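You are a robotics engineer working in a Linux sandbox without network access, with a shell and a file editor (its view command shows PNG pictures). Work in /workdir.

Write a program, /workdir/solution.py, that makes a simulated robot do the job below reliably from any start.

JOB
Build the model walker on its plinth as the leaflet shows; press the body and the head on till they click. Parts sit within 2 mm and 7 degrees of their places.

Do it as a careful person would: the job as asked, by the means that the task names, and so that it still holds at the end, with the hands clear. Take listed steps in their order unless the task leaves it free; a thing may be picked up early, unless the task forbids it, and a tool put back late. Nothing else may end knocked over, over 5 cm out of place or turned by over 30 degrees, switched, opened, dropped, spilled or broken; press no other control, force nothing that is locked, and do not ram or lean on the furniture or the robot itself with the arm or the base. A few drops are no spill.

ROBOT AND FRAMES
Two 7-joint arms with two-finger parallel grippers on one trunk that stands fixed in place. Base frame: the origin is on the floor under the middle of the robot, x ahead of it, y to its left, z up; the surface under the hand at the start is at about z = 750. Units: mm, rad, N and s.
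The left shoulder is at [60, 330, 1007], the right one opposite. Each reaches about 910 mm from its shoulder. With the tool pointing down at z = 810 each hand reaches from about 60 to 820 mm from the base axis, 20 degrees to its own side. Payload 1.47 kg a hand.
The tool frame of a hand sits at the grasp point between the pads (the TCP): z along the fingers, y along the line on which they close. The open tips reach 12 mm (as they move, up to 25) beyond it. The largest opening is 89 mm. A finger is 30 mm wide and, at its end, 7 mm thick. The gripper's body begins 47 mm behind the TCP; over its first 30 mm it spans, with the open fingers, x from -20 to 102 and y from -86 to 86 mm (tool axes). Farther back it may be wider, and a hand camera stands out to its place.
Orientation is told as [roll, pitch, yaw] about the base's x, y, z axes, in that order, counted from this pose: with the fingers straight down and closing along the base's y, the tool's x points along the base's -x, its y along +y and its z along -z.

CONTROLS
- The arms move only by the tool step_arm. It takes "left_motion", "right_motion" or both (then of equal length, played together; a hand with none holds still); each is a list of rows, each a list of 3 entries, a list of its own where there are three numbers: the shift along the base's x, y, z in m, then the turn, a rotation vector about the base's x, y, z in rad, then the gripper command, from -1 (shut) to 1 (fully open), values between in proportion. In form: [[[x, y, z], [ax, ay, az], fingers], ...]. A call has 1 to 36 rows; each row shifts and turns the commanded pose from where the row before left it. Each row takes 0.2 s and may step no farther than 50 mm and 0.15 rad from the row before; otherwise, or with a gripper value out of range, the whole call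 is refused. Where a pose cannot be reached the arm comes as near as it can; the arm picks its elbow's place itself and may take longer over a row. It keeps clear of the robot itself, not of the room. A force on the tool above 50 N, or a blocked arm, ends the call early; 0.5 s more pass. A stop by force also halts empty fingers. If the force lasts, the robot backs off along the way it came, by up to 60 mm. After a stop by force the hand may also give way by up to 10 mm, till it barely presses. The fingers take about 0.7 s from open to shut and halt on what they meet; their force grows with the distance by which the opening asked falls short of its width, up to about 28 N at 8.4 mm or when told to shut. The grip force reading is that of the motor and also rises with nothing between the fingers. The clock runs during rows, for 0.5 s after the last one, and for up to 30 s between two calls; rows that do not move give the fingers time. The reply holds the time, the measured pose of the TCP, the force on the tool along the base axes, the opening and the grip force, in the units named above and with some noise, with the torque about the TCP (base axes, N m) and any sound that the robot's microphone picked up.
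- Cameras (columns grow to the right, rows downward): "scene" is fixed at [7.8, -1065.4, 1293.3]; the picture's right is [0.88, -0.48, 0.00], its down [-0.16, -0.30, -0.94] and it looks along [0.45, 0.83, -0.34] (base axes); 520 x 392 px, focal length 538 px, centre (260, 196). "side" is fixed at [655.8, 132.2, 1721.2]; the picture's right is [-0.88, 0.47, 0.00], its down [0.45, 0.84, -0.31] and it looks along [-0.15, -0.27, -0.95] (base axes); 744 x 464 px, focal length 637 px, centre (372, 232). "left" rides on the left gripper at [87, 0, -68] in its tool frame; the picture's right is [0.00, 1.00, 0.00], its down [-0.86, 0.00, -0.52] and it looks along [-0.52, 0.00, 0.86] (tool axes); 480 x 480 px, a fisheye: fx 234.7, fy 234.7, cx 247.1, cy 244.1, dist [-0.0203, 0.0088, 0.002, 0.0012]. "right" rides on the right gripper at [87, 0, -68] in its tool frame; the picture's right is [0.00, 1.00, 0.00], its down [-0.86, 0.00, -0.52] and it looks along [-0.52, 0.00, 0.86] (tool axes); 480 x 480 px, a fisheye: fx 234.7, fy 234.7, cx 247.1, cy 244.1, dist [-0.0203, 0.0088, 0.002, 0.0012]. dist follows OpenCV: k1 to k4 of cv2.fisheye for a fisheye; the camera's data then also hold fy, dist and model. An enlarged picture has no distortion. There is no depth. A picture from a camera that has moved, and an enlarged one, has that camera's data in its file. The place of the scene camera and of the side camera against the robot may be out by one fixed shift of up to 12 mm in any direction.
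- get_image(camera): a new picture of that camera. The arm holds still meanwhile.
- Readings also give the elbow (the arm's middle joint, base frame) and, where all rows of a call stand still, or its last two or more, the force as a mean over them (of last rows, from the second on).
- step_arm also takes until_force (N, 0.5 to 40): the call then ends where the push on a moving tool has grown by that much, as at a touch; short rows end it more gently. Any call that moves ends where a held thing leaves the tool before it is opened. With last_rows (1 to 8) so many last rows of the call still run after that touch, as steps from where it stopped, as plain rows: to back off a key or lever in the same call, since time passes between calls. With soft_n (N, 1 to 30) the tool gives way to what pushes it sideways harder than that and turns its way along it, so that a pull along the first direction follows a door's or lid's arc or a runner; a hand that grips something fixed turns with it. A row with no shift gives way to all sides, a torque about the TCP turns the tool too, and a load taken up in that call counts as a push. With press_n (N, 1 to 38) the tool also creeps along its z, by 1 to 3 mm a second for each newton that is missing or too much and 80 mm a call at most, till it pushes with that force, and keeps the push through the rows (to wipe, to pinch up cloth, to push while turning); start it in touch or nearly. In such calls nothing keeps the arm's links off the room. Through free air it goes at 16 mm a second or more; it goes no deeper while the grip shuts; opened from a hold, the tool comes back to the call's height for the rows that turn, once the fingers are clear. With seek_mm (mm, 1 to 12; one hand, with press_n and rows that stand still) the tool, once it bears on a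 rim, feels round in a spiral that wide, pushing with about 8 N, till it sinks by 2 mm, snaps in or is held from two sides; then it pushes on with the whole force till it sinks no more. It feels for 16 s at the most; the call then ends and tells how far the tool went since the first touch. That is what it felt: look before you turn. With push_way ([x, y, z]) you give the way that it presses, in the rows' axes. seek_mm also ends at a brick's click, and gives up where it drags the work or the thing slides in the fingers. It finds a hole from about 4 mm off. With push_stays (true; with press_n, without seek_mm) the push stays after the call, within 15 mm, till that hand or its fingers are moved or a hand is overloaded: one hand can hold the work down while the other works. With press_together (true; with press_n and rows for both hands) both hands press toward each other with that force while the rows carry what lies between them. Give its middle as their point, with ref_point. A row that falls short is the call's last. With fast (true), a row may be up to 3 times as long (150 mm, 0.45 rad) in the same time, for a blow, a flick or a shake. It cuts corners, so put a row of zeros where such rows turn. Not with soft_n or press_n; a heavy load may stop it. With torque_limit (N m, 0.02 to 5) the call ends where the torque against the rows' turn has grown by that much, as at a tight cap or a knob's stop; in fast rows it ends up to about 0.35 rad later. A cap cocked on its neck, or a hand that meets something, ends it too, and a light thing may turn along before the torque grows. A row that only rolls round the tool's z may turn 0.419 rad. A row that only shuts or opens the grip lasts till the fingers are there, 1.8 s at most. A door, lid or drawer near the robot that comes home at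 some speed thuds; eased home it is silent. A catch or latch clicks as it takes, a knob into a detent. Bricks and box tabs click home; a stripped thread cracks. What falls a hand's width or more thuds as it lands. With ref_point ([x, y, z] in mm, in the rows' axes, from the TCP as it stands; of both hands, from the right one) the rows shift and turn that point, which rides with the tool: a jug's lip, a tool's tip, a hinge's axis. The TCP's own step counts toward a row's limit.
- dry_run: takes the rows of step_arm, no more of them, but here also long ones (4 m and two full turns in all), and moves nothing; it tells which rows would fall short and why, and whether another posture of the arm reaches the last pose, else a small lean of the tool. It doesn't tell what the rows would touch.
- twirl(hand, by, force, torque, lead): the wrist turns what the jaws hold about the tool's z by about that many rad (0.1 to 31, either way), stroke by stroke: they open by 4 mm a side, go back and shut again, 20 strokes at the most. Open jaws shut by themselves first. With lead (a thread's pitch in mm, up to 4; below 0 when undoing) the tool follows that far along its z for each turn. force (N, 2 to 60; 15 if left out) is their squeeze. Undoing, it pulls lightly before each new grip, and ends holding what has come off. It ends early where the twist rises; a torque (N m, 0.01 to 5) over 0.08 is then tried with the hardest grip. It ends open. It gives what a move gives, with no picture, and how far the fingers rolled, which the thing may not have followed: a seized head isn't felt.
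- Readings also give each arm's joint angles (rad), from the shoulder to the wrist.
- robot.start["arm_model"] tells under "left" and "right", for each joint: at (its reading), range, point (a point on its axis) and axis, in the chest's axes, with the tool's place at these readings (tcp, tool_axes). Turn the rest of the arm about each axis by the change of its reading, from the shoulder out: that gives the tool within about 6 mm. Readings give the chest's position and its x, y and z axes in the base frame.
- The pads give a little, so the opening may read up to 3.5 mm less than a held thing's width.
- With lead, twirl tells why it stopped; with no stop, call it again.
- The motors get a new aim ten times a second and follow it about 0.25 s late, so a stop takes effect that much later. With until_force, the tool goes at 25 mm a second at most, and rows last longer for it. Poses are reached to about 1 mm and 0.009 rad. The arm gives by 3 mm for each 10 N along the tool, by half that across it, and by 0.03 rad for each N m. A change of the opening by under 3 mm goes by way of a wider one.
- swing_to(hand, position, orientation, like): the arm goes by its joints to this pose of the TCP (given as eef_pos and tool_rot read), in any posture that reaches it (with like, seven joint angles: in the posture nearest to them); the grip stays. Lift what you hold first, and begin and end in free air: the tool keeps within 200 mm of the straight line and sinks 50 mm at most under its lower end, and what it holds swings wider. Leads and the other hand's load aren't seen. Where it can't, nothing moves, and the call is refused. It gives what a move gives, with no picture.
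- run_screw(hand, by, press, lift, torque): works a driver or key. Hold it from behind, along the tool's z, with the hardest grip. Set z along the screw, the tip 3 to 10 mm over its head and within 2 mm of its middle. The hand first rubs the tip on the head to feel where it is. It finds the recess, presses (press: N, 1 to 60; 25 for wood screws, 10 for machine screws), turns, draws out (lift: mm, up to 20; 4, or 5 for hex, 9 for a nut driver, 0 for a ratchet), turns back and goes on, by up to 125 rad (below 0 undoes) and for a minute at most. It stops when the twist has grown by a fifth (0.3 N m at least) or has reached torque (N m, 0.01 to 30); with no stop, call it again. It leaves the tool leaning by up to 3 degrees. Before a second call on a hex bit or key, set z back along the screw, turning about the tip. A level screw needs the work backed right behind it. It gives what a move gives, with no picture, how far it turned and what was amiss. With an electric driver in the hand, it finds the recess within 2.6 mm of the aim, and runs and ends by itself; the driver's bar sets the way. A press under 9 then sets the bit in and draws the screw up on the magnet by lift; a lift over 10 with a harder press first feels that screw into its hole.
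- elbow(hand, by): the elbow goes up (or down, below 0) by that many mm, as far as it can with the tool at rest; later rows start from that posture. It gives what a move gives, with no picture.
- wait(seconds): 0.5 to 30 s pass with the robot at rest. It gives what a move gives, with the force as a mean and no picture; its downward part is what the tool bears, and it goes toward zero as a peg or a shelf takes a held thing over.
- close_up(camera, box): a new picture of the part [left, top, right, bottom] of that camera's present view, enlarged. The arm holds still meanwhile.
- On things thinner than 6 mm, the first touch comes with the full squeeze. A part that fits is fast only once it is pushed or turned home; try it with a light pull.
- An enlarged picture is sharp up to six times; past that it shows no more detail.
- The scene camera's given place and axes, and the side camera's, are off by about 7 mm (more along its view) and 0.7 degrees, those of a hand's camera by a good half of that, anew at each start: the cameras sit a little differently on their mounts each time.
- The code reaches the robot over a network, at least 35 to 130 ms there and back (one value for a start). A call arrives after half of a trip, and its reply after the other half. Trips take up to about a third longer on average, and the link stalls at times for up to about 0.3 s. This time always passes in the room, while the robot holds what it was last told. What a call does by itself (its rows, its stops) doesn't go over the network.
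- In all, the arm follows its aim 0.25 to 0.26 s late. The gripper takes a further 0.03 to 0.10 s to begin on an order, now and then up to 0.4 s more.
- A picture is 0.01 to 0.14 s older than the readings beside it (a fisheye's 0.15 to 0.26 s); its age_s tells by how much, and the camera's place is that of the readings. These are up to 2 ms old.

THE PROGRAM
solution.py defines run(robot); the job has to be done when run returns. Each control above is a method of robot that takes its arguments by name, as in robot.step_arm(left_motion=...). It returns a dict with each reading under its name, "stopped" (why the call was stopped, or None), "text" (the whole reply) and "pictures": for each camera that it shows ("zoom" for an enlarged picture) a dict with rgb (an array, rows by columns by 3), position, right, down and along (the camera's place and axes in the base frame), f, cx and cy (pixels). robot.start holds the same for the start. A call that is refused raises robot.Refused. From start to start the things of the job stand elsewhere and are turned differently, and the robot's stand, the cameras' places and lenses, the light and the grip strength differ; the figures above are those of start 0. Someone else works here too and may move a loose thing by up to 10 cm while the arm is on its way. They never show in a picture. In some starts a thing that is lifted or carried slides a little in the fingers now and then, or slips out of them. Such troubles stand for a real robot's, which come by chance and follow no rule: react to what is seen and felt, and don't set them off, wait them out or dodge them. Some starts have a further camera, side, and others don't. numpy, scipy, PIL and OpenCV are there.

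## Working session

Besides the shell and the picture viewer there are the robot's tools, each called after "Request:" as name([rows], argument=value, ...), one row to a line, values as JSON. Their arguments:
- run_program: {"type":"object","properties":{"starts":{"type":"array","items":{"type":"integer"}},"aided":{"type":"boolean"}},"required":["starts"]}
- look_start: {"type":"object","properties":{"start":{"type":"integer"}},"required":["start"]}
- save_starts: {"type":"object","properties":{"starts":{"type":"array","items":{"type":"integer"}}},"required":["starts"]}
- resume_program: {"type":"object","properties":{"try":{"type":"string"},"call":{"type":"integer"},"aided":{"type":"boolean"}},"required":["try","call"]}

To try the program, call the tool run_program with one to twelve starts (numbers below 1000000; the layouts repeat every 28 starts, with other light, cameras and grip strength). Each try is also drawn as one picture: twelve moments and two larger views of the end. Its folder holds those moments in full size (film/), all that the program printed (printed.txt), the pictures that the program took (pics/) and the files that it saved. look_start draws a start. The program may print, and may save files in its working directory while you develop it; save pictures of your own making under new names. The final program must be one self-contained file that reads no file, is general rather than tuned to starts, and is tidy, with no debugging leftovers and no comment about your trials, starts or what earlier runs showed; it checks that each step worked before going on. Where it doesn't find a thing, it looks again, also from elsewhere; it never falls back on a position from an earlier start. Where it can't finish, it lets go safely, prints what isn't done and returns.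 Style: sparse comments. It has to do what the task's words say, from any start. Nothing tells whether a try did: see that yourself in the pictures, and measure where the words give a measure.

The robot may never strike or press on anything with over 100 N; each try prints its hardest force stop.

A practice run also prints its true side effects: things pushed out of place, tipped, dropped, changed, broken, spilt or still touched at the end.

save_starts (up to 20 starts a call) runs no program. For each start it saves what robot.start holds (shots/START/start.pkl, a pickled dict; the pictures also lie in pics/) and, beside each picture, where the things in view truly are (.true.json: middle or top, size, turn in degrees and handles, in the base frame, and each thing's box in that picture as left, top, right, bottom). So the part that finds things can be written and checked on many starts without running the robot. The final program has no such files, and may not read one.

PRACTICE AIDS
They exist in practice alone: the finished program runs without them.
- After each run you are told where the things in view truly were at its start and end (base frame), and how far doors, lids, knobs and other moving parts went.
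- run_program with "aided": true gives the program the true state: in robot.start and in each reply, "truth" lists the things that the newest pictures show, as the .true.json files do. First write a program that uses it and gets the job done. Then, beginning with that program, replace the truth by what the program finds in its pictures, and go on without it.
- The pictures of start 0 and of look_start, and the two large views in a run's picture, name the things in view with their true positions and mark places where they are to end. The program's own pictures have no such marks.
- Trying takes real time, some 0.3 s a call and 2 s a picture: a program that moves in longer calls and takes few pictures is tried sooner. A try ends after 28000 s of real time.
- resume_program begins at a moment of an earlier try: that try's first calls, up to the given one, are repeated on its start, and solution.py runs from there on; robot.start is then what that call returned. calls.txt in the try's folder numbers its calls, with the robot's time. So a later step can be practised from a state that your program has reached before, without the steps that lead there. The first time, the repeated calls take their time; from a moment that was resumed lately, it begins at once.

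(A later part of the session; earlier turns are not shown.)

```bash
cd /workdir; cat src/h_room.py src/i_plan.py src/j_hand.py
```

```text
# ---------------------------------------------------------------- the table and what is on it

TABLE_HEIGHT = 750
CELL = 4
MAP = np.stack(np.meshgrid(np.arange(260, 960, CELL), np.arange(-640, 640, CELL), [0.], indexing='ij'), -1)[:, :, 0]


def balance_colours(view):
    """Takes the camera's colour cast from the bare table top."""
    points = (MAP[18:120:2, 40:-40:2] + TABLE_HEIGHT * Z).reshape(-1, 3)
    colours = view.colours(view.project(points[view.covers(points)][None]))[0]
    blue = colours[:, 2] / (colours[:, 0] + 1)
    wood = colours[np.abs(blue - np.percentile(blue, 35)) < .06]
    view.eye.balance = view.eye.balance * TABLE_COLOUR / np.median(wood, axis=0)


def from_above(view, height, others=()):
    """A view spread out on the map, and where it tells anything."""
    points = MAP + np.asarray(height)[..., None] * Z
    seen = unhidden(view, points.reshape(-1, 3), others).reshape(MAP.shape[:2])
    return view.colours(view.project(points)), seen


def find_sheet(kind, views, rim, edge_height, region=True):
    """Finds a white sheet in a region of the map by its rim, given as points with their inward directions."""
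    slopes = []
    for view in views:
        colours, seen = from_above(view, TABLE_HEIGHT + edge_height)
        blue = cv2.GaussianBlur(np.log(colours[..., 2] + 10), (0, 0), .8)
        slopes.append(np.array(np.gradient(blue)) * (seen & region))
    slope = np.sum(slopes, axis=0)
    slope *= np.minimum(1, .15 / (np.linalg.norm(slope, axis=0) + 1e-6))
    best, n = (-np.inf, None), math.ceil(np.abs(rim[0]).max() * 1.2 / CELL)
    for yaw in np.radians(np.arange(-130, -50, 1.5)):
        points, inward = (v @ rot(Z * yaw).T for v in rim)
        kernel = np.zeros((2, 2 * n + 1, 2 * n + 1), np.float32)
        kernel[:, *(points[:, :2] / CELL + n).round().astype(int).T] = inward[:, :2].T
        score = sum(cv2.filter2D(s.astype(np.float32), -1, k, borderType=cv2.BORDER_CONSTANT) for s, k in zip(slope, kernel))
        if score.max() > best[0]:
            best = score.max(), pose(MAP.reshape(-1, 3)[score.argmax()] + TABLE_HEIGHT * Z, rot(Z * yaw))
    shape = SHAPES[kind]
    level = anchor(shape, best[1], (30, 30, .5), (1e-3, 1e-3, .1))
    return Thing(kind, fit(shape, best[1], views, (16, 12, 8, 5, 4), prior=level)[0], views)


def rim_of(*sides):
    """Points along straight sides, with the direction to their left."""
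    ends = np.array(sides, float)
    ends = np.concatenate([ends, np.zeros((len(ends), 2, 1))], 2)
    points = [np.linspace(a, b, int(np.linalg.norm(b - a) / CELL)) for a, b in ends]
    return np.vstack(points), np.vstack([np.tile(np.cross(Z, unit(b - a)), (len(p), 1)) for (a, b), p in zip(ends, points)])


BOARD_RIM = rim_of(*itertools.pairwise([(-240, -130), (240, -130), (240, 130), (-240, 130), (-240, -130)]))
LEAFLET_RIM = rim_of(*itertools.pairwise([(-210, 16), (-210, 0), (210, 0), (210, 16)]))


class Room:
    """What is known to be on the table."""

    def __init__(self):
        self.table, self.board, self.leaflet, self.fixtures, self.bare = TABLE_HEIGHT, None, None, [], None
        self.loose, self.model = [], {}         # the model's parts go by the numbers of the leaflet's steps

    @property
    def things(self):
        return self.loose + list(self.model.values())

    def remove(self, thing):
        self.loose = [t for t in self.loose if t is not thing]
        self.model = {k: t for k, t in self.model.items() if t is not thing}

    def find_sheets(self, views):
        """Finds the board, the leaflet that stands behind it, and how far the table top goes."""
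        self.board = find_sheet('board', views, BOARD_RIM, 9, MAP[..., 0] > 320)
        self.leaflet = find_sheet('leaflet', views, LEAFLET_RIM, 1, apply(inv(self.board.pose), MAP)[..., 1] > 136)
        self.table, self.fixtures = self.board.pose[2, 3], [self.board, Thing('stand', self.leaflet.pose)]
        bare = np.zeros(MAP.shape[:2], bool)
        for view in views:
            rgb, seen = from_above(view, self.table)
            bare |= seen & (colour_odds(rgb)[..., (WHITE, WOOD)].sum(-1) > .5)
        bare = cv2.morphologyEx(np.pad(bare, 20).astype(np.uint8), cv2.MORPH_CLOSE, np.ones((35, 35)))
        self.bare = cv2.distanceTransform(bare, cv2.DIST_L2, 3)[20:-20, 20:-20] * CELL

    def besides(self, *things):
        return [t for t in self.things + [self.leaflet] if t not in things]

    def floor(self, points, margin=0):
        return self.table + 9 * (self.on_board(points) > -margin)

    def unrest(self, shape, T):
        """How far a pose would float above the floor, or (below zero) sink into it."""
        points = apply(T, shape.hull)
        return min(0, (points[:, 2] - self.floor(points, -4)).min()) + max(0, (points[:, 2] - self.floor(points, 4)).min())

    def likelihood(self, shape, T):
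        off = self.unrest(shape, T)
        return np.interp(off, (-8, -2.5, 3, 10), (.5, 1, 1, .8))

    def clearance(self, tool, boxes, *skip):
        """How near some boxes that ride with a tool come to anything; 30 stands for more."""
        if not self.fixtures:
            return 30
        corners, back = apply(tool, box_corners(boxes)), inv(tool)
        least = min(30, (corners[:, 2] - self.floor(corners, 2)).min())
        for thing in self.things + self.fixtures:
            if least > 0 and thing not in skip:
                T = back @ thing.pose
                near = box_distances(boxes, apply(T, thing.shape.centre[None])) < thing.shape.radius + least
                if thing in self.fixtures:
                    apart = thing.shape.distance(apply(inv(thing.pose), corners)).min()
                    least = min(least, apart, box_distances(boxes, apply(T, thing.shape.edges[:, :3])).min()) if apart < 70 else least
                elif near.any():
                    least = min(least, box_distances(boxes[near], apply(T, thing.shape.cloud)).min())
        return least

    def elbow_room(self, points, *skip):
        """How far places on the map are from things and from the table's rim."""
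        room = map_coordinates(self.bare, ((points - MAP[0, 0]) / CELL)[:, :2].T, order=1)
        room = np.minimum(room, self.fixtures[1].shape.distance(apply(inv(self.leaflet.pose), points)))
        for thing in self.things:
            if thing not in skip:
                outline = apply(thing.pose, thing.shape.cloud[::8])[:, :2]
                room = np.minimum(room, cKDTree(outline).query(points[:, :2])[0])
        return room

    def on_board(self, points):
        """How far inside the board's rim points are; below zero outside."""
        return ((240, 130) - np.abs(apply(inv(self.board.pose), points)[..., :2])).min(-1)

    def spots(self, views, known=(), colours=(YELLOW, TEAL, RED, GREY), size=8, rise=0):
        """Places where all views show colours that no known thing explains, the clearest first."""
        height, maps = self.floor(MAP) + 11 + rise, []
        for view in views:
            rgb, seen = from_above(view, height, [*known, self.leaflet])
            maps.append(np.where(seen, colour_odds(rgb)[..., colours].sum(-1), np.nan))
        count = np.isfinite(maps).sum(0)
        strength = np.nan_to_num(np.fmin.reduce(maps)) * np.where(count < len(views), .6, 1)
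        for thing in known:
            near = np.linalg.norm(MAP[..., :2] - thing.centre[:2], axis=-1) < thing.shape.radius + 5
            strength[near] *= thing.shape.distance(apply(inv(thing.pose), MAP[near] + height[near][:, None] * Z)) > 4
        across, behind, _ = apply(inv(self.leaflet.pose), MAP).transpose(2, 0, 1)
        strength[(behind > 35) & (np.abs(across) < 210 + behind / 2)] = 0
        strength = np.subtract(*(k * cv2.GaussianBlur(strength.astype(np.float32), (0, 0), blur / CELL)
                                 for k, blur in ((1, size), (.9, 5 * size))))
        peaks = (strength > .1) & (strength >= cv2.dilate(strength, np.ones((9, 9))))
        points = (MAP + (height + 6)[..., None] * Z)[peaks]
        remote = np.linalg.norm((points[:, :2] - (580, 0)) / (420, 560), axis=1)
        return points[np.argsort(-strength[peaks] * np.exp(-2 * remote ** 6))]


# ---------------------------------------------------------------- planning holds

PLAY = 10       # how much wider than a part the fingers open
HOVER = 70      # how far back the hand waits and looks
LIFT = (Z * 20, Z * 50)

Hold = collections.namedtuple('Hold', 'tool width flaw')
Plan = collections.namedtuple('Plan', 'cost hand hold goal final')


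@functools.lru_cache(None)
def holds(kind):
    """Ways to hold a part between two facing sides, in families of one direction, each with its best first."""
    shape, families = SHAPES[kind], []
    points = shape.surface(1.3) - shape.mass_centre
    for axis, turn in itertools.product(range(3), np.arange(24) * math.pi / 12):
        R = rot(np.eye(3)[axis] * turn) @ np.roll(np.eye(3), axis - 1, 0)
        local, family = points @ R, []
        for across in range(-24, 25, 4):
            strip = local[np.abs(local[:, 0] - across) < 18]
            for depth in (8, 11, 14, 18, 23, 29) if len(strip) else ():
                tip = strip[:, 2].min() + depth
                under = strip[strip[:, 2] < tip + 2]
                low, high = under[:, 1].min(), under[:, 1].max()
                pad = under[(np.abs(under[:, 0] - across) < 15) & (under[:, 2] < tip)]
                a, b = pad[pad[:, 1] < low + .9, ::2], pad[pad[:, 1] > high - .9, ::2]
                area, width = min(len(a), len(b)) * 1.3 ** 2, round(high - low, 1)
                if area < 20 or not 12 < width < WIDEST - PLAY or local[:, 2].min() < tip - 48:
                    continue
                first, last = np.maximum(a.min(0), b.min(0)), np.minimum(a.max(0), b.max(0))
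                middle = (first + last) / 2
                if (last - first).min() > 3 and tip - first[1] > 4.5:
                    flaw = (25 / area + 3 / np.linalg.norm(last - first) + 2 / (tip - first[1])
                            + np.linalg.norm(middle) / 100 + abs(middle[0] - across) / 40)
                    family.append((flaw, shape.mass_centre + R @ (across, (low + high) / 2, tip - tip_reach(width)), width))
        family.sort(key=lambda f: f[0])
        families += [[Hold(pose(p, R * flip), width, flaw) for flaw, p, width in family]
                     for flip in ((1, 1, 1), (-1, -1, 1)) if family]
    return families


@functools.lru_cache(None)
def rests(kind):
    """Poses in which a part lies firmly on a level floor at the origin, upright first."""
    shape, found = SHAPES[kind], [np.eye(4)]
    for plane in ConvexHull(shape.hull).equations if kind in PARTS else ():
        R = arc(plane[:3], -Z)
        T = pose(-plane[3] * Z - (R @ shape.mass_centre) * (1, 1, 0), R)
        points = apply(T, shape.hull)
        feet = points[points[:, 2] < .3, :2]
        if all(angle(T[2, :3], other[2, :3]) > .25 for other in found) and np.ptp(feet, axis=0).min() > 5:
            if ConvexHull(feet, qhull_options='QJ').equations[:, 2].max() < -.27 * apply(T, shape.mass_centre)[2]:
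                found.append(T)
    return sorted(found, key=tilt)


def backed(tool, by):
    return shifted(tool, -by * tool[:3, 2])


def slant(tool):
    return angle(tool[:3, 2], -Z)


class Site:
    """A pose at which a part is taken or left, and the way by which it comes or goes in the hand."""

    def __init__(self, room, thing, T, path=LIFT, steepest=1.15, weight=.8):
        self.room, self.thing, self.pose, self.path = room, thing, T, path
        self.steepest, self.weight, self.known = steepest, weight, {}

    def strain(self, hold):
        lean = slant(self.pose @ hold.tool)
        failures = sum(gap(hold.tool, old.tool)[1] < .2 for old in self.thing.failed)
        return self.weight * lean ** 2 + .4 * failures if lean < self.steepest else np.inf

    def stances(self, hold):
        tool = self.pose @ hold.tool
        return [tool] + [shifted(tool, d) for d in self.path] + [backed(tool, d) for d in (18, 40, HOVER)]

    def reaches(self, hand, hold):
        tool, *others = self.stances(hold)
        joints = hand.solve(tool)
        return joints is not None and all(hand.solve(others[k], joints) is not None for k in (len(self.path) - 1, -1))

    def tightness(self, hold):
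        if id(hold) not in self.known:
            boxes, least = hand_boxes(hold.width + PLAY, hold.width), 30
            for tool in self.stances(hold):
                if least > 1.8:
                    least = min(least, self.room.clearance(tool, boxes, self.thing))
            self.known[id(hold)] = max(0, 6 - least) * .1 if least > 1.8 else np.inf
        return self.known[id(hold)]


def best_hold(hands, sites, families, limit=np.inf):
    """The cheapest hand and hold that serve all sites, as (cost, hand, hold); None if there is none within a limit."""
    best = None
    for strain, k in sorted((sum(site.strain(family[0]) for site in sites), k) for k, family in enumerate(families)):
        family = families[k]
        if strain + family[0].flaw >= limit:
            continue
        able = [hand for hand in hands if all(site.reaches(hand, family[0]) for site in sites)]
        for hold in family if able else ():
            cost = strain + hold.flaw
            for site in sites:
                cost += site.tightness(hold) if cost < limit else 0
            if cost < limit:
                able.sort(key=lambda hand: np.linalg.norm(sites[0].pose[:3, 3] - hand.shoulder))
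                for hand in able:
                    if all(site.reaches(hand, hold) for site in sites):
                        limit, best = cost, (cost, hand, hold)
                        break
    return best


def free_places(room, hands, thing, wish, space, reach=680):
    """Level places that both hands reach, with space round them, near a wished one."""
    points = MAP[::3, ::3].reshape(-1, 3)
    span = np.max([np.linalg.norm((points - hand.shoulder)[:, :2], axis=1) for hand in hands], axis=0)
    points, span = points[span < reach], span[span < reach]
    points[:, 2] = room.floor(points)
    radius = np.linalg.norm(thing.shape.hull[:, :2], axis=1).max() if thing.kind == 'plinth' else thing.shape.radius
    gaps, rim = room.elbow_room(points, thing) - radius, room.on_board(points)
    cost = np.linalg.norm((points - wish)[:, :2], axis=1) / 300 + np.maximum(0, span - 620) / 40 + np.maximum(0, 480 - points[:, 0]) / 130 + np.maximum(0, 1 - gaps / space) * 2
    cost[(gaps < 8) | (np.abs(rim) < radius + 4) & (rim < 45)] = np.inf
    places = []
    while len(places) < 3 and np.isfinite(cost.min()):
        places.append(points[cost.argmin()])
        cost[np.linalg.norm(points - places[-1], axis=1) < 70] = np.inf
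    return places


def set_downs(room, thing, places, poses=None, count=24):
    """Sites at which a part could be set down, upright ones first, each with a small cost."""
    for rest in poses or rests(thing.kind):
        for rank, place in enumerate(places):
            for turn in sorted(wrap(np.arange(count) * 2 * math.pi / count), key=abs):
                yaw = heading(thing.pose @ inv(rest)) + turn
                yield Site(room, thing, pose(place, rot(Z * yaw)) @ rest), .1 * abs(turn) + .1 * rank


def plan_via(hands, start, stops, leads_on, limit=np.inf):
    """The cheapest move, within a limit, to one of some stops from which the part can go on."""
    best = None
    able = {hand: [family for family in holds(start.thing.kind) if best_hold([hand], (start,), [family])] for hand in hands}
    for site, extra in stops:
        for hand in hands:
            found = best_hold([hand], (start, site), able[hand], limit - extra - .2)
            if found and leads_on(site):
                best = Plan(found[0] + extra, *found[1:], site.pose, False)
                limit = best.cost
    return best


def plan_move(room, hands, thing, target):
    """The next move that brings a part towards its target: straight there, else upright, else to where it can be stood up."""
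    start, (upright, *lying) = Site(room, thing, thing.pose), rests(thing.kind)

    def finish(site, limit=1.8):
        found = best_hold(hands, (site, target), holds(thing.kind), limit)
        return found and Plan(*found, target.pose, True)

    def stand_up(site, limit=np.inf):
        plan = plan_via(hands, site, set_downs(room, thing, places, [upright]), finish, limit - 1.2)
        return plan and plan._replace(cost=plan.cost + 1.2)

    direct = finish(start, np.inf)
    if direct and direct.cost < 1.8:
        return direct
    places = free_places(room, hands, thing, (thing.centre + target.pose[:3, 3]) / 2, 90)
    plan = stand_up(start, direct.cost if direct else np.inf) or direct
    if not plan:
        plan = plan_via(hands, start, set_downs(room, thing, places[:2], lying, 8), functools.cache(stand_up))
        return plan and plan._replace(cost=plan.cost + 5)
    return plan


def plan_aside(room, hands, thing, places):
    """A move that leaves a thing at one of some places."""
    start, best = Site(room, thing, thing.pose), None
    for site, extra in set_downs(room, thing, places):
        extra = 4 * extra + tilt(site.pose)
        found = best_hold(hands, (start, site), holds(thing.kind), best.cost - extra if best else np.inf)
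        if found:
            best = Plan(found[0] + extra, *found[1:], site.pose, False)
    return best


def plan_plinth(room, hands, plinth):
    """A move that leaves the plinth level and in reach of both hands; None if it already is."""
    middle = plinth.pose[:3, 3]
    rim = room.on_board(apply(plinth.pose, box(58, 42, 0)))
    firm = tilt(plinth.pose) < .03 and (room.on_board(middle) > 28 or rim.max() < 0)
    span = max(np.linalg.norm((middle - hand.shoulder)[:2]) for hand in hands)
    if firm and span < 650 and room.elbow_room(middle[None], plinth)[0] > 65:
        return None
    return plan_aside(room, hands, plinth, free_places(room, hands, plinth, middle, 30, 640))


# ---------------------------------------------------------------- hands

# Where the left hand stands to look over the table, or to wait: x, y, z and yaw. The right one mirrors it.
STATIONS = [(560, 345, 1125, -1.57), (420, 260, 1090, -.9), (620, 290, 1080, -2.2)]
PARKED = (420, 500, 1090, -1.57)
HEADROOM = 88       # above the table, over any loose part


class Hand(Arm):
    def __init__(self, link, name, room):
        super().__init__(link, name)
        self.room, self.eye = room, Eye(self)
        self.load, self.hold = None, None
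        self.rng = np.random.default_rng(0)

    def station(self, x, y, z, yaw):
        return pose((x, y * self.side, z), rot(Z * yaw * self.side) @ rot(-Y * .17) @ DOWN)

    def boxes(self):
        boxes = hand_boxes(round(self.opening))
        if self.load:
            corners = apply(inv(self.hold.tool), self.load.shape.hull)
            boxes = np.vstack([boxes, [[corners.min(0), corners.max(0)]]])
        return boxes

    def check_load(self):
        """Keeps track of what is held; it is trouble if that has gone."""
        if self.load:
            self.load.pose = self.pose @ inv(self.hold.tool)
            if self.opening < min(9, self.hold.width - 5):
                kind, self.load = self.load.kind, None
                raise Trouble(f'the {kind} has left the fingers')

    def raised(self, T, rise):
        """Joint angles for a pose lifted, and drawn in as far as the reach demands."""
        inward = unit((self.shoulder - T[:3, 3]) * (1, 1, 0))
        return next((q for pull in range(0, 200, 20)
                     if (q := self.solve(shifted(T, rise * Z + pull * inward))) is not None), None)

    def route(self, T, narrow):
        """Joint angles to pass through on a clear way to a pose, which may be as tight as its ends for some distance."""
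        ends, boxes = (self.pose, T), self.boxes()
        corners, spare = box_corners(boxes), [self.room.clearance(end, boxes) - 1.5 for end in ends]

        def clear(a, b):
            count = 3 + int(np.abs((b - a) * (40, 40, 30, 30, 15, 20, 8)).max())
            for joints in np.linspace(a, b, count):
                tool = self.forward(joints)[0]
                away = [np.linalg.norm(apply(tool, corners) - apply(end, corners), axis=1).min() for end in ends]
                afar = min(np.linalg.norm((tool - end)[:2, 3]) for end in ends) > 60
                if afar and apply(tool, corners)[:, 2].min() < self.room.table + HEADROOM:
                    return False
                if self.room.clearance(tool, boxes) < min(22, *(s + .12 * max(0, d - narrow) for s, d in zip(spare, away))):
                    return False
            return True

        start, goal = self.read('joint angles'), self.solve(T)
        if goal is None:
            raise NoWay('a pose is out of reach')
        rises = (45, 90, 140, 200, 270)
        leaving, coming = ([q] + [via for rise in rises if (via := self.raised(end, rise)) is not None and clear(q, via)]
                           for q, end in zip((start, goal), ends))
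        for i, j in sorted(itertools.product(range(len(leaving)), range(len(coming))), key=sum):
            if clear(leaving[i], coming[j]):
                return [leaving[i]] * (i > 0) + [coming[j]] * (j > 0) + [goal]
        return None

    def back_out(self):
        """Leaves a tight place in a straight line, in the direction that gains the most room."""
        boxes, now = self.boxes(), self.pose

        def ease(way):
            rooms = [self.room.clearance(shifted(now, way * d), boxes) for d in (5, 12, 22, 35, 50)]
            return min(rooms) + .1 * sum(rooms)

        ways = [Z, -now[:3, 2], *unit(sphere(30)[:12]), unit((self.shoulder - now[:3, 3]) * (1, 1, 0))]
        self.probe(shifted(now, 50 * max(ways, key=ease)), 25)

    def travel(self, T):
        far, turn = gap(self.pose, T)
        if far < 3 and turn < .03:
            return
        try:
            way = self.route(T, 0) or self.route(T, 70)
            if not way:
                self.back_out()
                way = self.route(T, 0) or self.route(T, 70)
            if not way:
                raise NoWay('there is no clear way')
            for joints in way:
                self.swing(joints)
        finally:
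            self.check_load()

    def settle(self, T):
        """Goes straight to a nearby pose, to within half a millimetre if it can."""
        for _ in range(4):
            far, turn = gap(self.pose, T, (0, 0, 40))
            if far < .45 and turn < .01:
                return
            stopped = self.move(T, speed=60, rest=2)
            self.check_load()
            if stopped:
                raise Trouble('the hand met something')

    def vantages(self, point, near, far, steep=.5, count=250):
        """Free poses from which the camera sees a point, each with the camera's place."""
        mount, boxes, rng = self.eye.mount, self.boxes(), self.rng
        corners = box_corners(boxes)
        for _ in range(count):
            R = rot(np.r_[rng.normal(0, .3, 2), 0]) @ rot(Z * rng.uniform(-math.pi, math.pi)) @ DOWN
            way = R @ mount[:3, :3] @ unit([rng.uniform(-.4, .4), rng.uniform(-.5, .05), 1])
            origin = point - way * rng.uniform(near, far)
            T = pose(origin - R @ mount[:3, 3], R)
            if (way[2] < -steep and apply(T, corners)[:, 2].min() > self.room.table + 125
                    and self.room.clearance(T, boxes) > 29 and self.solve(T) is not None):
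                yield T, origin
```

```bash
cd /workdir; cat src/k_survey.py
```

```text
# ---------------------------------------------------------------- looking round

def stage(numbers):
    """The name of the shape that some of the leaflet's parts make together."""
    name = 'plinth' + ''.join(str(k) for k in sorted(numbers) if k)
    if name not in SHAPES:
        SHAPES[name] = Shape([(colour, solid + STEPS[k].place) for k in numbers
                              for colour, solid in zip(SHAPES[STEPS[k].kind].colours, SHAPES[STEPS[k].kind].solids)], 2.5)
    return name


def sure(thing):
    return bool(thing) and credible(thing) and all(thing.merit > rival.merit + 240 for rival in thing.rivals)


def shown(thing, glances, others):
    patches = [Patch(view, thing.centre, thing.shape.radius, 2, others) for view in glances]
    gain, area = np.sum([patch.score(thing.shape, thing.pose) for patch in patches], axis=0)
    return gain >= -.15 * area


class Scout:
    """Finds the plinth and the parts, and tells how the model stands."""

    def __init__(self, robot):
        self.link, self.room = Link(robot), Room()
        self.hands = [Hand(self.link, name, self.room) for name in ('left', 'right')]

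    def use(self, hand):
        for other in self.hands:
            if other is not hand:
                other.travel(other.station(*PARKED))
        return hand

    def glances(self, station):
        for hand in sorted(self.hands, key=lambda hand: hand.pose[1, 3] * hand.side):
            hand.travel(hand.station(*station))
            if hand.opening < WIDEST - 4 and not hand.load:
                hand.grip(WIDEST)
        return [hand.eye.glance() for hand in self.hands]

    def looks(self, points, size):
        """Enlarged pictures from where the hands stand, the nearer first."""
        point = middle_of(points)
        able = [hand for hand in self.hands if hand.eye.sees(hand.pose, point, 10, hand.opening)]
        return sorted((hand.eye.look(points, size) for hand in able), key=lambda view: np.linalg.norm(view.origin - point))

    def look_from(self, options, appeal, points, size):
        """An enlarged picture from the most appealing vantage that can be reached."""
        for hand, T, _ in sorted(options, key=lambda option: -appeal(*option))[:5]:
            try:
                self.use(hand).travel(T)
            except NoWay:
                continue
            return hand.eye.look(points, size)
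        raise Trouble('there is no place to look from')

    def look_afresh(self, points, size, views, hands=None, others=()):
        """An enlarged picture from a side that earlier views do not show."""
        point = middle_of(points)

        def appeal(hand, T, origin):
            hidden = any(np.isfinite(paint(t.shape, t.pose, origin, point + sphere(9) * size / 8)[1]).any() for t in others)
            return (min([angle(origin - point, view.origin - point) for view in views] + [1.3]) - hidden
                    - np.linalg.norm(origin - point) / 400 - .15 * (gap(hand.pose, hand.station(*PARKED))[0] < 50))

        def options(*span):
            return [(hand, *vantage) for hand in hands or self.hands for vantage in hand.vantages(point, *span)]

        return self.look_from(options(190, 300) or options(300, 600, .4), appeal, points, size)

    def look_round(self, hand, thing):
        """A picture of a thing with the camera turned as unlike its earlier ones as may be."""
        earlier, point = [view for view in thing.views if view.eye is hand.eye], thing.centre

        def appeal(hand, T, origin):
            unlike = [gap(T, view.tool)[1] + angle(origin - point, view.origin - point) for view in earlier]
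            return min(unlike, default=0) - np.linalg.norm(origin - point) / 300

        def options(*span):
            return [(hand, *vantage) for vantage in hand.vantages(point, *span)]

        return self.look_from(options(230, 420, .5, 400) or options(400, 700, .35, 800), appeal, point, 2.6 * thing.shape.radius)

    def learn_cameras(self):
        """Takes the cameras' colour cast from the table, and how they sit from the plinth seen from all round."""
        for hand in self.hands:
            hand.eye = Eye(hand)
        for station in STATIONS:
            views = self.glances(station)
            for view in views:
                balance_colours(view)
            self.room.find_sheets(views)
            for spot in self.room.spots(views, colours=(CLAY,), size=24)[:3]:
                views = self.looks(spot, 220)
                found = (recognise(['plinth'], spot, [view], (), lambda shape, T: 1) for view in views)
                plinth = next(filter(sure, found), None)
                if plinth:
                    plinth.views = views
                    for hand in self.hands:
                        for _ in range(4):
                            plinth.views.append(self.look_round(hand, plinth))
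                    calibrate([plinth])
                    calibrate([plinth])
                    if judge(plinth).agreement[0] > .65 and max(hand.eye.doubt for hand in self.hands) < 1.5:
                        self.room.model = {0: plinth}
                        return
                    raise Trouble('the pictures of the plinth do not agree')
        raise Trouble('the plinth is not to be seen')

    def missing(self):
        wanted = collections.Counter(step.kind for step in STEPS[1:])
        return list(wanted - collections.Counter(thing.kind for thing in self.room.things))

    def survey(self):
        """Brings what is known of the table up to date."""
        room = self.room
        for station in STATIONS:
            views = self.glances(station)
            if station is STATIONS[0]:
                room.find_sheets(views)
            room.loose = [thing for thing in room.loose if shown(thing, views, room.besides(thing))]
            found = self.find_model(views)
            if found:
                self.find_parts(views)
                if self.missing() and len(room.model) > 1:
                    self.inspect()
                if not self.missing():
                    return
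        if not found:
            raise Trouble('the plinth is not to be seen')

    def find_model(self, glances):
        """Finds the plinth and checks what stands on it."""
        room, before = self.room, self.room.model
        if before and self.review(self.looks(*self.extent())):
            return True
        numbers, room.model = sorted(before) or [0], {}
        for spot in room.spots(glances, room.loose, (CLAY,), 24)[:3]:
            views = self.looks(spot + Z * 40 * (len(numbers) > 1), 280)
            for count in range(len(numbers), 0, -1) if views else ():
                kind = stage(numbers[:count])
                found = recognise([kind], spot + Z * (SHAPES[kind].centre[2] - 17), views, room.besides(), room.likelihood)
                if sure(found):
                    room.model = {k: Thing(STEPS[k].kind, found.pose @ pose(STEPS[k].place)) for k in numbers}
                    return self.review(views)
        room.model = before
        return False

    def extent(self):
        """The corners of the model, with the parts that may come next, and a margin to look at round them."""
        model = self.room.model
        corners = [SHAPES[step.kind].hull + step.place for step in STEPS if set(step.parents) <= set(model)]
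        return apply(model[0].pose, np.vstack(corners)), 30

    def inspect(self):
        """Looks the model over from near by."""
        views = []
        for _ in range(3):
            views.append(self.look_afresh(*self.extent(), views))
        if not self.review(views):
            raise Trouble('the plinth is not where it was')

    def review(self, views):
        """Measures the model from the bottom up and keeps the parts that are on it; false if the plinth has gone."""
        model, proven, likely = self.room.model, set(), set()
        for k, step in enumerate(STEPS if views else ()):
            new = k not in model
            if not all(p in model for p in step.parents) or new and step.kind not in self.missing():
                continue
            thing = Thing(step.kind, self.place_of(k) if k else model[0].pose)
            model[k] = thing
            seen = track(thing, views, self.room.besides(thing))
            far, turn = gap(seen.pose, thing.pose, thing.shape.centre)
            if confirmed(seen) and (not k or far < step.travel + 1 and turn < .3):
                thing.pose = seen.pose
                proven.add(k)
            elif not k:
                break
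            elif new:
                del model[k]
            elif seen.area < 250 or sum(seen.agreement) > .85 and far < 3:
                likely.add(k)
        if not proven:
            return False
        for k in sorted(model, reverse=True):
            proven.update(STEPS[k].parents if k in proven else ())
        for k in sorted(set(model) - proven):
            if k not in likely or not all(p in model for p in STEPS[k].parents):
                del model[k]
        return True

    def place_of(self, k):
        """Where a part belongs, going by the parts that carry it."""
        model = self.room.model
        places = [model[p].pose @ pose(np.subtract(STEPS[k].place, STEPS[p].place)) for p in STEPS[k].parents]
        turn = model[0].pose[:3, :3] if len(places) > 1 else places[0][:3, :3]
        return pose(np.mean([T[:3, 3] for T in places], axis=0), turn)

    def find_parts(self, glances):
        """Looks at every spot that may be a part, on the table and then on the model."""
        room, doubtful, tried = self.room, [], []
        for rise in (0, 22, 65, 110):
            for _ in range(4 if rise else 16):
                if not self.missing() or len(doubtful) > len(self.missing()) + 3:
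                    break
                fresh = [spot for spot in room.spots(glances, room.things, rise=rise)
                         if all(np.linalg.norm(spot - old) > 25 for old in tried)
                         and (not rise or np.linalg.norm((spot - room.model[0].centre)[:2]) < 80)]
                if not fresh:
                    break
                tried.append(fresh[0])
                views = self.looks(fresh[0], 150)
                thing = views and recognise(list(PARTS), fresh[0], views, room.besides(), room.likelihood)
                if sure(thing) and len(views) > 1 and thing.kind in self.missing() and thing.agreement[0] > .7:
                    room.loose.append(thing)
                elif thing and min(thing.agreement) > .2:
                    doubtful.append(thing)
        for thing in sorted(doubtful, key=lambda t: -sum(t.agreement)):
            self.settle_doubt(thing.centre, thing.views)

    def settle_doubt(self, point, views):
        """Looks at a spot from more sides until it is plain which part lies there, if any."""
        room = self.room
        for extra in range(4):
            if not self.missing() or any(np.linalg.norm(t.centre - point) < 18 for t in room.things):
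                return
            if extra:
                try:
                    views = [self.look_afresh(point, 115, views, others=room.besides())] + views
                except Trouble:
                    return
            thing = recognise(self.missing(), point, views, room.besides(), room.likelihood)
            if not thing or thing.agreement[0] < .3 or thing.agreement[1] < .2:
                return
            point = thing.centre
            if len(views) > 1 and (sure(thing) or extra == 3 and credible(thing)):
                room.loose.append(thing)
```

```bash
cd /workdir; cat src/l_build.py; cat dev/hook.py
```

```text
# ---------------------------------------------------------------- building

CLICK = 20          # N
ENTRY = 4           # the gap before a joint at which a part is lined up
PATIENCE = 10       # troubles in a row, without progress, before giving up


class Builder(Scout):
    def __init__(self, robot):
        super().__init__(robot)
        self.clicked, self.reseated = set(), collections.Counter()

    def resight(self, hand, thing):
        """Measures a thing from where the hand stands; tells whether it was where it was thought to be."""
        room, before = self.room, thing.pose
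        views = [hand.eye.look(thing.centre, 2.2 * thing.shape.radius + 20)]
        seen = track(thing, views, room.besides(thing), (2, .04))
        if not confirmed(seen):
            views.insert(0, self.look_afresh(thing.centre, 2.2 * thing.shape.radius + 50, views, [hand], room.besides(thing)))
            seen = recognise([thing.kind], thing.centre, views, room.besides(thing), room.likelihood)
            if not sure(seen):
                if thing in room.loose:
                    room.remove(thing)
                raise Trouble(f'the {thing.kind} is not where it was')
        thing.pose = seen.pose
        far, turn = gap(before, thing.pose, thing.shape.centre)
        if far > 10:
            thing.failed = []
        return len(views) == 1 and far < 5 and turn < .12

    def grasp(self, hand, thing, hold):
        """Closes the hand on a thing if a close look bears the plan out."""
        thing.failed.append(hold)
        if self.use(hand).opening > hold.width + PLAY + 3:
            hand.grip(hold.width + PLAY)
        hand.travel(backed(thing.pose @ hold.tool, HOVER))
        hand.grip(hold.width + PLAY)
        if not self.resight(hand, thing):
            return False
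        tool = thing.pose @ hold.tool
        if self.room.clearance(tool, hand_boxes(hold.width + PLAY, hold.width), thing) < 1:
            return False
        hand.move(backed(tool, 36), speed=60)
        hand.probe(tool, 25)
        if gap(hand.pose, tool)[0] < 3:
            hand.grip(0)
            if abs(hand.opening - hold.width) < 4.5:
                hand.load, hand.hold, thing.failed = thing, hold, []
                self.room.remove(thing)
                return True
            hand.grip(hold.width + PLAY)
        hand.move(backed(tool, HOVER), speed=60)
        raise Trouble(f'the fingers did not close on the {thing.kind} as planned')

    def lift(self, hand):
        hand.step(LIFT[-1], speed=50)
        hand.check_load()

    def release(self, hand, k=None):
        """Lets go of a part, which is loose unless it is the plinth or has a step's number."""
        hand.check_load()
        thing, hand.load = hand.load, None
        if k or thing.kind == 'plinth':
            self.room.model[k or 0] = thing
        else:
            self.room.loose.append(thing)
        hand.grip(min(WIDEST, hand.opening + PLAY))
        end = backed(hand.pose, HOVER)
        hand.move(backed(hand.pose, 36), speed=30, rest=0)
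        hand.move(end, speed=60, rest=2)

    def sight_load(self, hand):
        """Measures how a part sits in the fingers."""
        hand.check_load()
        thing, others = hand.load, self.room.besides()
        views = [hand.eye.look(thing.centre, 2.2 * thing.shape.radius + 10)]
        seen = track(thing, views, others, (3, .1))
        if not confirmed(seen):
            seen = recognise([thing.kind], thing.centre, views, others,
                             lambda shape, T: np.interp(gap(T, thing.pose)[1], (.6, 2), (1, .7)))
            if not seen or not (credible(seen) or confirmed(seen)):
                raise Trouble(f'the {thing.kind} is not seen in the fingers')
        thing.pose, hand.hold = seen.pose, hand.hold._replace(tool=inv(seen.pose) @ hand.pose)

    def check_room(self, hand, goal):
        """It is trouble if the hand, as it now holds its load, could not leave it at a pose."""
        tool, width = goal @ hand.hold.tool, round(hand.opening)
        if self.room.clearance(tool, hand_boxes(width + PLAY, width)) < 0 or hand.solve(tool, spare=.05) is None:
            raise Trouble(f'the {hand.load.kind} has shifted in the fingers')

    def set_down(self, hand, goal):
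        thing = hand.load
        hand.travel(shifted(goal, LIFT[-1]) @ hand.hold.tool)
        self.sight_load(hand)
        self.check_room(hand, goal)
        tool = goal @ hand.hold.tool
        hand.probe(shifted(tool, Z * 10), 25)
        hand.probe(shifted(tool, -Z * 6), 10)
        hand.check_load()
        if thing.centre[2] > apply(goal, thing.shape.centre)[2] + 4:
            self.sight_load(hand)
        if thing.centre[2] > apply(goal, thing.shape.centre)[2] + 6:
            self.lift(hand)
            raise Trouble(f'something is in the way of the {thing.kind}')
        self.release(hand)
        self.resight(hand, thing)

    def put_away(self, hand):
        """Sets down whatever is held, at a free place."""
        thing = hand.load
        try:
            self.sight_load(hand)
        except Trouble:
            hand.check_load()
        places = free_places(self.room, self.hands, thing, thing.centre, 70)
        hand.rng.shuffle(places)
        site = next((site for site, _ in set_downs(self.room, thing, places) if best_hold([hand], (site,), [[hand.hold]])), None)
        if site:
            hand.travel(shifted(site.pose, LIFT[-1]) @ hand.hold.tool)
        elif places:
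            hand.travel(shifted(hand.pose, places[0] + Z * (thing.shape.radius + 50) - thing.centre))
        hand.probe(shifted(hand.pose, Z * (self.room.table - thing.centre[2])), 20)
        self.release(hand)

    def shift(self, thing, plan):
        if self.grasp(plan.hand, thing, plan.hold):
            self.lift(plan.hand)
            self.set_down(plan.hand, plan.goal)

    def stand_plinth(self):
        for _ in range(3):
            plan = plan_plinth(self.room, self.hands, self.room.model[0])
            if not plan:
                return
            self.shift(self.room.model[0], plan)

    def clear_away(self, things):
        """Moves the first of some things that can be moved to a free place; tells whether there was one."""
        for thing in things:
            plan = plan_aside(self.room, self.hands, thing, free_places(self.room, self.hands, thing, thing.centre, 90))
            if plan:
                self.shift(thing, plan)
                return True
        return False

    def way_in(self, k):
        """Where a part is on its way to its place, counted from there: half in, lined up, waiting, and above the model."""
        step, model = STEPS[k], self.room.model
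        lined = -(step.travel + ENTRY) * step.way
        waiting = lined + step.aside + Z * 3 * (step.way[2] < 0)
        above = waiting + Z * max(10, SHAPES[stage(model)].hull[:, 2].max() + 20 - step.place[2] - waiting[2])
        return [model[0].pose[:3, :3] @ offset for offset in (lined / 2, lined, waiting, above)]

    def bring(self, k):
        """Takes the part for a step in such a hold that it can go to its place; returns the hand."""
        room, kind = self.room, STEPS[k].kind
        for _ in range(10):
            strays = [t for t in room.loose if (np.abs(apply(inv(room.model[0].pose), t.centre)[:2]) < (60, 44)).all()]
            if self.clear_away([t for t in strays if t.kind != kind]):
                continue
            parts = [t for t in strays if t.kind == kind] or [t for t in room.loose if t.kind == kind]
            if not parts:
                raise Trouble(f'the {kind} is not to be seen')
            sites = [Site(room, t, self.place_of(k), self.way_in(k), steepest=.6, weight=1.6) for t in parts]
            options = [(plan, site.thing) for site in sites if (plan := plan_move(room, self.hands, site.thing, site))]
            if not options:
                near = {t: min(np.linalg.norm(t.centre - part.centre) for part in parts) for t in room.loose if t not in parts}
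                if not self.clear_away([t for t in sorted(near, key=near.get) if near[t] < 110]):
                    raise Trouble(f'there is no way to take the {kind}')
                continue
            plan, thing = min(options, key=lambda option: option[0].cost)
            if not plan.final:
                self.shift(thing, plan)
            elif self.grasp(plan.hand, thing, plan.hold):
                self.lift(plan.hand)
                return plan.hand
        raise Trouble(f'no good hold on the {kind} was had')

    def sight_parents(self, hand, k):
        """Measures the parts that are to carry a part; where they are hidden, the model as a whole."""
        room, held = self.room, [hand.load] * bool(hand.load)
        parents = [room.model[p] for p in STEPS[k].parents]
        views = [hand.eye.look(np.mean([t.centre for t in parents], axis=0), 2.2 * parents[0].shape.radius + 20)]
        found = [track(thing, views, room.besides(thing) + held, (2, .02)) for thing in parents]
        if all(confirmed(seen) and seen.area > 500 for seen in found):
            before = self.place_of(k)
            for thing, seen in zip(parents, found):
                thing.pose = seen.pose
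            for number, thing in room.model.items():
                if STEPS[number].parents == STEPS[k].parents:
                    thing.pose = self.place_of(k) @ inv(before) @ thing.pose
            return
        whole = Thing(stage(room.model), room.model[0].pose)
        seen = track(whole, [hand.eye.look(*self.extent())], room.loose + held, (2, .01))
        if not confirmed(seen):
            raise Trouble('the model is not where it was')
        for number, thing in room.model.items():
            thing.pose = seen.pose @ pose(STEPS[number].place)

    def shortfall(self, k, thing):
        place = self.place_of(k)
        return offset(thing.pose, place, thing.shape)[:3] @ place[:3, :3] @ STEPS[k].way

    def seated(self, k):
        """Whether a part is home, as far as a picture tells. The arms sag a little in their sockets."""
        step, thing = STEPS[k], self.room.model[k]
        far, turn = gap(thing.pose, self.place_of(k), thing.shape.centre)
        return (self.shortfall(k, thing) < (3 if k in ARMS else 2.5) and far < 4 and turn < .125
                and (k in self.clicked or not step.clicks))

    def push_home(self, hand, k):
        """Pushes the held part along its way in; tells whether it went in."""
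        step, place = STEPS[k], self.place_of(k)
        way = place[:3, :3] @ step.way

        def left():
            hand.check_load()
            return (place @ hand.hold.tool - hand.pose)[:3, 3] @ way

        def clicked():
            return any(word in sound for sound in self.link.heard for word in ('snap', 'click'))

        if k in ARMS:
            # Drawn back a little, an arm leaves the model upright, which would else spring back and throw it out.
            hand.probe(shifted(hand.pose, way * (left() + 2)), 6, 3.5)
            hand.step(way * min(0, left() - 1.5), speed=4, rest=2)
            self.sight_load(hand)
            self.sight_parents(hand, k)
            return self.shortfall(k, hand.load) < 4.5
        self.link.heard.clear()
        hand.probe(shifted(hand.pose, way * (left() + 2)), 8)
        if step.clicks and left() < 5:
            for force in (CLICK, 1.5 * CLICK):
                if not clicked():
                    hand.press(way, left() + force / 2.5, force)
            if clicked() or self.reseated[k] > 1 and left() < 1:
                self.clicked.add(k)
        return k in self.clicked if step.clicks else left() < 2.5

    def aim(self, hand, k, offset):
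        """Brings the held part to an offset from its place, by sight."""
        self.sight_load(hand)
        self.sight_parents(hand, k)
        self.check_room(hand, self.place_of(k))
        hand.settle(shifted(self.place_of(k), offset) @ hand.hold.tool)

    def withdraw(self, hand, k):
        """Takes the held part back out of its joint and up, clear of the model."""
        _, lined, _, above = self.way_in(k)
        hand.check_load()
        out = max(0, (self.place_of(k)[:3, 3] + lined - hand.load.pose[:3, 3]) @ unit(lined))
        hand.step(unit(lined) * out, speed=15, rest=2)
        hand.check_load()
        return (self.place_of(k)[:3, 3] + above - hand.load.pose[:3, 3]) * Z

    def insert(self, hand, k, offsets):
        """Lines the held part up by way of some offsets, pushes it home, lets go and checks it."""
        thing, lined = hand.load, self.way_in(k)[1]
        across = (self.place_of(k)[:3, :3] @ arc(Z, STEPS[k].way)).T[:2]
        try:
            for miss in (0 * X, *across, *-across, None):
                for offset in offsets:
                    self.aim(hand, k, offset)
                if self.push_home(hand, k):
                    break
                if miss is None:
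                    raise Trouble(f'the {thing.kind} does not go in')
                self.withdraw(hand, k)
                offsets = [lined + miss]
        except Trouble:
            if hand.load:
                hand.step(self.withdraw(hand, k), speed=40)
            raise
        self.release(hand, k)
        self.check_seat(hand, k)

    def check_seat(self, hand, k):
        thing = self.room.model[k]
        self.sight_parents(hand, k)
        seen = track(thing, [hand.eye.look(thing.centre, 2.2 * thing.shape.radius + 20)], self.room.besides(thing))
        if not confirmed(seen) and (seen.agreement[0] < .65 or seen.agreement[1] < .35):
            raise Trouble(f'the {thing.kind} is not seen on the model')
        thing.pose = seen.pose

    def attach(self, k):
        hand = self.bring(k)
        self.clicked.discard(k)
        _, lined, waiting, above = self.way_in(k)
        hand.travel(shifted(self.place_of(k), above) @ hand.hold.tool)
        self.insert(hand, k, [waiting, lined])
        if k == ARMS[-1]:
            self.nudge(ARMS)

    def nudge(self, numbers):
        """Pushes the shoulders of arms home with the side of the shut fingers, and eases off slowly."""
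        model = self.room.model
        ways = {k: model[0].pose[:3, :3] @ STEPS[k].way for k in numbers if k in model}

        def contact(k):
            return self.place_of(k) @ pose(35 * Z - 24 * STEPS[k].way)

        turns = [rot(X * lean) @ rot(Z * yaw) @ DOWN for lean in (0, -.3, .3, -.55, .55) for yaw in (0, math.pi)]
        found = ways and best_hold(self.hands, [Site(self.room, model[k], contact(k), [-12 * ways[k]]) for k in ways],
                                   [[Hold(pose(-tip_reach(6) * R[:, 2], R), 6, 0)] for R in turns])
        if not found:
            return
        _, hand, hold = found
        above = backed(pose(middle_of([contact(k)[:3, 3] for k in ways]), contact(min(ways))[:3, :3]) @ hold.tool, HOVER + 10)
        self.use(hand).travel(above)
        hand.grip(40)
        self.sight_parents(hand, min(ways))
        hand.grip(hold.width)
        for k, way in ways.items():
            tool = contact(k) @ hold.tool
            beside = shifted(tool, -12 * way)
            hand.move(backed(beside, HOVER - 10))
            hand.probe(beside, 25)
            if gap(hand.pose, beside)[0] < 3:
                hand.probe(shifted(tool, 2 * way), 6, 4)
                hand.move(shifted(tool, -4 * way), speed=5, rest=0)
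            hand.move(shifted(backed(hand.pose, HOVER - 10), -8 * way))
        hand.move(above)
        hand.grip(40)
        for k in ways:
            model[k].pose = self.place_of(k)
            self.check_seat(hand, k)

    def reseat(self, k):
        """Takes hold of a part that is on the model but not home, and pushes it in."""
        self.reseated[k] += 1
        thing = self.room.model[k]
        if k in ARMS and self.reseated[k] != 3:
            return self.nudge([k])
        sites = [Site(self.room, thing, T, self.way_in(k)[:2], steepest=.8, weight=1.6) for T in (thing.pose, self.place_of(k))]
        found = best_hold(self.hands, sites, holds(thing.kind))
        if found and self.grasp(found[1], thing, found[2]):
            self.insert(found[1], k, [])

    def unfinished(self):
        """The numbers of the steps whose parts are not on the model, or not home."""
        model = self.room.model
        bearing = {p for k in model for p in STEPS[k].parents}
        return [k for k in range(1, len(STEPS)) if k not in model or k not in bearing and not self.seated(k)]

    def next_step(self):
        return next((k for k in self.unfinished() if k not in self.room.model or self.reseated[k] < 4), None)

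    def free_hands(self):
        for hand in self.hands:
            if hand.load:
                self.put_away(hand)

    def carry_on(self):
        """Takes stock, then goes on with the leaflet's steps until a last look finds them all done."""
        self.free_hands()
        if not self.room.things:
            self.learn_cameras()
        self.survey()
        if len(self.room.model) == 1:
            self.stand_plinth()
        while True:
            while k := self.next_step():
                if k in self.room.model:
                    self.reseat(k)
                else:
                    self.attach(k)
            self.inspect()
            if not self.next_step():
                # The arms are a loose fit and work their way out a little.
                self.nudge(ARMS)
                if not self.next_step():
                    return

    def work(self):
        best, troubles = 0, 0
        while troubles < PATIENCE:
            try:
                self.carry_on()
                break
            except Exception as trouble:
                print(f'Taking stock, as {trouble}.')
                troubles = 0 if len(self.room.model) > best else troubles + 1
                best = max(best, len(self.room.model))
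        for tidy in (self.free_hands, self.free_hands, lambda: self.use(None)):
            with contextlib.suppress(Trouble):
                tidy()
        left = [STEPS[k].kind for k in self.unfinished()]
        print(f'Not done: {", ".join(left)}.' if left else 'The walker is built.')


def run(robot):
    Builder(robot).work()

# ---- development logging (not part of the final program)
import pickle as _pk, time as _tm, traceback as _tb
_NAME={'display plinth':'plinth','walker leg':'leg','walker hip block':'hip','walker body':'body','engine pack':'engine','claw arm':'claw','drill arm':'drill','walker head':'head'}
_G=dict(B=None,views=[],fits=[],depth=0,log=None,ncall=0,truth={})
def _log(*a):
    B=_G['B']; print('%5.0f c%-3d'%(B.link.reading['t'] if B else 0,_G['ncall']),'  '*_G['depth'],*a,file=_G['log'],flush=True)
def _f(v,n=1): return '['+' '.join('%.*f'%(n,x) for x in v)+']'
_vi=View.__init__
def _vinit(s,eye,picture,tool,opening):
    _vi(s,eye,picture,tool,opening); s.n=len(_G['views']); s.truth=_G.get('last',[])
    _G['views'].append(dict(hand=eye.arm.name,tool=tool,opening=opening,truth=s.truth,call=_G['ncall']))
View.__init__=_vinit
_lc=Link.call
def _call(s,c,**k):
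    _G['ncall']+=1
    if s.reading['t']>1700: raise KeyboardInterrupt
    try: r=_lc(s,c,**k)
    except Trouble as e:
        if c=='swing_to': _log('REFUSED',k['hand'],'from',_f(s.reading[k['hand']+'_eef_pos'],0),_f(s.reading[k['hand']+'_joint angles'],2),'to',_f(k['position'],0),_f(k['like'],2))
        raise
    if c=='swing_to':
        d=np.array(r[k['hand']+'_joint angles'])-k['like']
        if np.abs(d).max()>.3: _log('POSTURE',k['hand'],_f(k['like'],2),_f(d,2))
    t=r.get('truth'); 
    if t is not None:
        _G['last']=t if isinstance(t,list) else t['things']
    if c=='step_arm' and ('until_force' in k or r['stopped'] or r.get('heard')):
        h='left' if 'left_motion' in k else 'right'
        _log('step',_f(np.sum([x[0] for x in k[h+'_motion']],0)*1000),'uf',k.get('until_force'),'->',_f(r[h+'_eef_pos']),'F',_f(r[h+'_wrist_force']),'op',r[h+'_opening'],(r['stopped'] or '')[:60],r.get('heard') or '')
    elif r.get('stopped') or r.get('heard'): _log(c,'STOPPED/HEARD',r.get('stopped'),r.get('heard'))
    return r
Link.call=_call
def _err(t):
    c=[x for x in t.views[0].truth if _NAME.get(x['name'])==t.kind]
    if not c: return ''
    x=min(c,key=lambda x:np.linalg.norm(t.centre-x['centre']))
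    return 'err %s yaw %.1f tilt %.1f/%d'%(_f(t.centre-x['centre']),np.degrees(wrap(math.atan2(t.pose[1,0],t.pose[0,0])-np.radians(x['yaw']))),np.degrees(tilt(t.pose)),x['tilt'])
def _wrapfit(name):
    f=globals()[name]
    def g(*a,**k):
        t0=_tm.process_time(); T0=a[0].pose if name=='track' else None; t=f(*a,**k); views,others=(a[1],a[2]) if name=='track' else (a[2],a[3])
        _G['fits'].append(dict(name=name,arg=a[0].kind if name=='track' else list(a[0]),T0=T0 if name=='track' else a[1],kind=t and t.kind,T=t and t.pose,views=[v.n for v in views],others=[(o.kind,o.pose) for o in others],slack=a[3] if name=='track' and len(a)>3 else None,
            eyes={v.eye.arm.name:(v.eye.error,v.eye.zoom,v.eye.doubt,v.eye.balance) for v in views}))
        _log('#%d %s'%(len(_G['fits'])-1,name[:5]),*((t.kind,_f(t.centre,0),'ag %d/%d'%(t.agreement[0]*100,t.agreement[1]*100),'' if credible(t) else 'DOUBT',('moved %.1f/%.1f'%(gap(T0,t.pose,t.shape.centre)[0],np.degrees(gap(T0,t.pose)[1]))) if T0 is not None else 'riv %s'%([int(t.merit-r.merit) for r in t.rivals[:1]]),_err(t)) if t else ('none',)),'v',[v.n for v in views],'%.1fs'%(_tm.process_time()-t0))
        return t
    globals()[name]=g
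for _n in ('track','recognise'): _wrapfit(_n)
def _wrap(cls,name,before=None,after=None):
    f=getattr(cls,name)
    def g(s,*a,**k):
        _log(name,before(s,*a) if before else ''); _G['depth']+=1
        try:
            r=f(s,*a,**k)
            if after: _log('=>',after(s,r,*a))
            return r
        finally: _G['depth']-=1
    setattr(cls,name,g)
_wrap(Builder,'learn_cameras',None,lambda s,r:[(_f(h.eye.error[:3,3]),round(float(h.eye.zoom),4),round(float(h.eye.doubt),2)) for h in s.hands])
_wrap(Builder,'survey',None,lambda s,r:'missing %s built %s'%(s.missing(),sorted(s.room.model)))
_wrap(Builder,'grasp',lambda s,h,t,hold:'%s %s w%.1f slant %d tip %s flaw %.2f'%(h.name,t.kind,hold.width,np.degrees(slant(t.pose@hold.tool)),_f(apply(hold.tool,(0,0,tip_reach(hold.width))),0),hold.flaw),lambda s,r,h,*a:'%s op %.1f'%(r,h.opening))
_wrap(Builder,'set_down',lambda s,h,g:'%s tilt %d slant %d'%(_f(g[:3,3],0),np.degrees(tilt(g)),np.degrees(slant(g@h.hold.tool))))
_wrap(Builder,'nudge',lambda s,k:k); _wrap(Builder,'put_away'); _wrap(Builder,'inspect'); _wrap(Builder,'reseat',lambda s,k:k); _wrap(Hand,'back_out'); _wrap(Builder,'withdraw')
_co=Builder.carry_on
def _carry(s):
    _G['nt']=_G.get('nt',0)+1
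    if _G['nt']>_G.get('maxt',9): raise KeyboardInterrupt
    try: _co(s)
    except Trouble: raise
    except Exception: _log(_tb.format_exc()); raise
Builder.carry_on=_carry
_wrap(Builder,'attach',lambda s,k:'%d %s'%(k,STEPS[k].kind))
def _mis(s,k):
    m=s.room.model; o=offset(s.place_of(k),m[k].pose,m[k].shape); return _f(m[0].pose[:3,:3].T@o[:3])+' %.1f deg'%np.degrees(np.linalg.norm(o[3:]))
_wrap(Builder,'check_seat',None,lambda s,r,h,k:_mis(s,k))
_wrap(Builder,'push_home',lambda s,h,k:_f(s.room.model[0].pose[:3,:3].T@(h.pose@inv(h.hold.tool)-s.place_of(k))[:3,3]),lambda s,r,h,k:'%s %s'%(r,_f(s.room.model[0].pose[:3,:3].T@(h.pose@inv(h.hold.tool)-s.place_of(k))[:3,3])))
_wrap(Builder,'review',None,lambda s,r,v:'%s '%r+' '.join('%d:%s'%(k,_mis(s,k)) for k in sorted(s.room.model) if k and all(p in s.room.model for p in STEPS[k].parents)))
_ti=Trouble.__init__
def _tinit(s,*a): _ti(s,*a); _G['log'] and _log('TROUBLE',*a)
Trouble.__init__=_tinit
_bi=Builder.__init__
def _binit(s,robot):
    import os
    if os.path.exists('/workdir/dev/resume.pkl'):
        D=_pk.load(open('/workdir/dev/resume.pkl','rb')); P={h:robot.get_image(camera=h) for h in('left','right')}
        robot.start.update({k:v for k,v in P['right'].items() if k!='pictures'}); robot.start['pictures']={h:P[h]['pictures'][h] for h in P}
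        _G['views']+=[dict(hand=h,tool=np.eye(4),opening=0,truth=[],call=0) for h in P]
    _bi(s,robot); _G['B']=s
    if os.path.exists('/workdir/dev/resume.pkl'):
        for h in s.hands: h.eye.error,h.eye.zoom,h.eye.doubt,h.eye.balance=D['eyes'][h.name]
        s.room.model={k:Thing(STEPS[k].kind,D['plinth']@pose(STEPS[k].place)) for k in range(D['n'])}; s.clicked={k for k in (4,8) if k<D['n']}
Builder.__init__=_binit
_run=run
def run(robot):
    _G['log']=open('log.txt','w'); t0=_tm.process_time()
    try: _run(robot)
    except KeyboardInterrupt: print('dev stop')
    except Exception: _log(_tb.format_exc()); print(_tb.format_exc()[-600:])
    finally:
        _log('end cpu %.0f'%(_tm.process_time()-t0)); _pk.dump(dict(views=_G['views'],fits=_G['fits']),open('dev.pkl','wb'))
```

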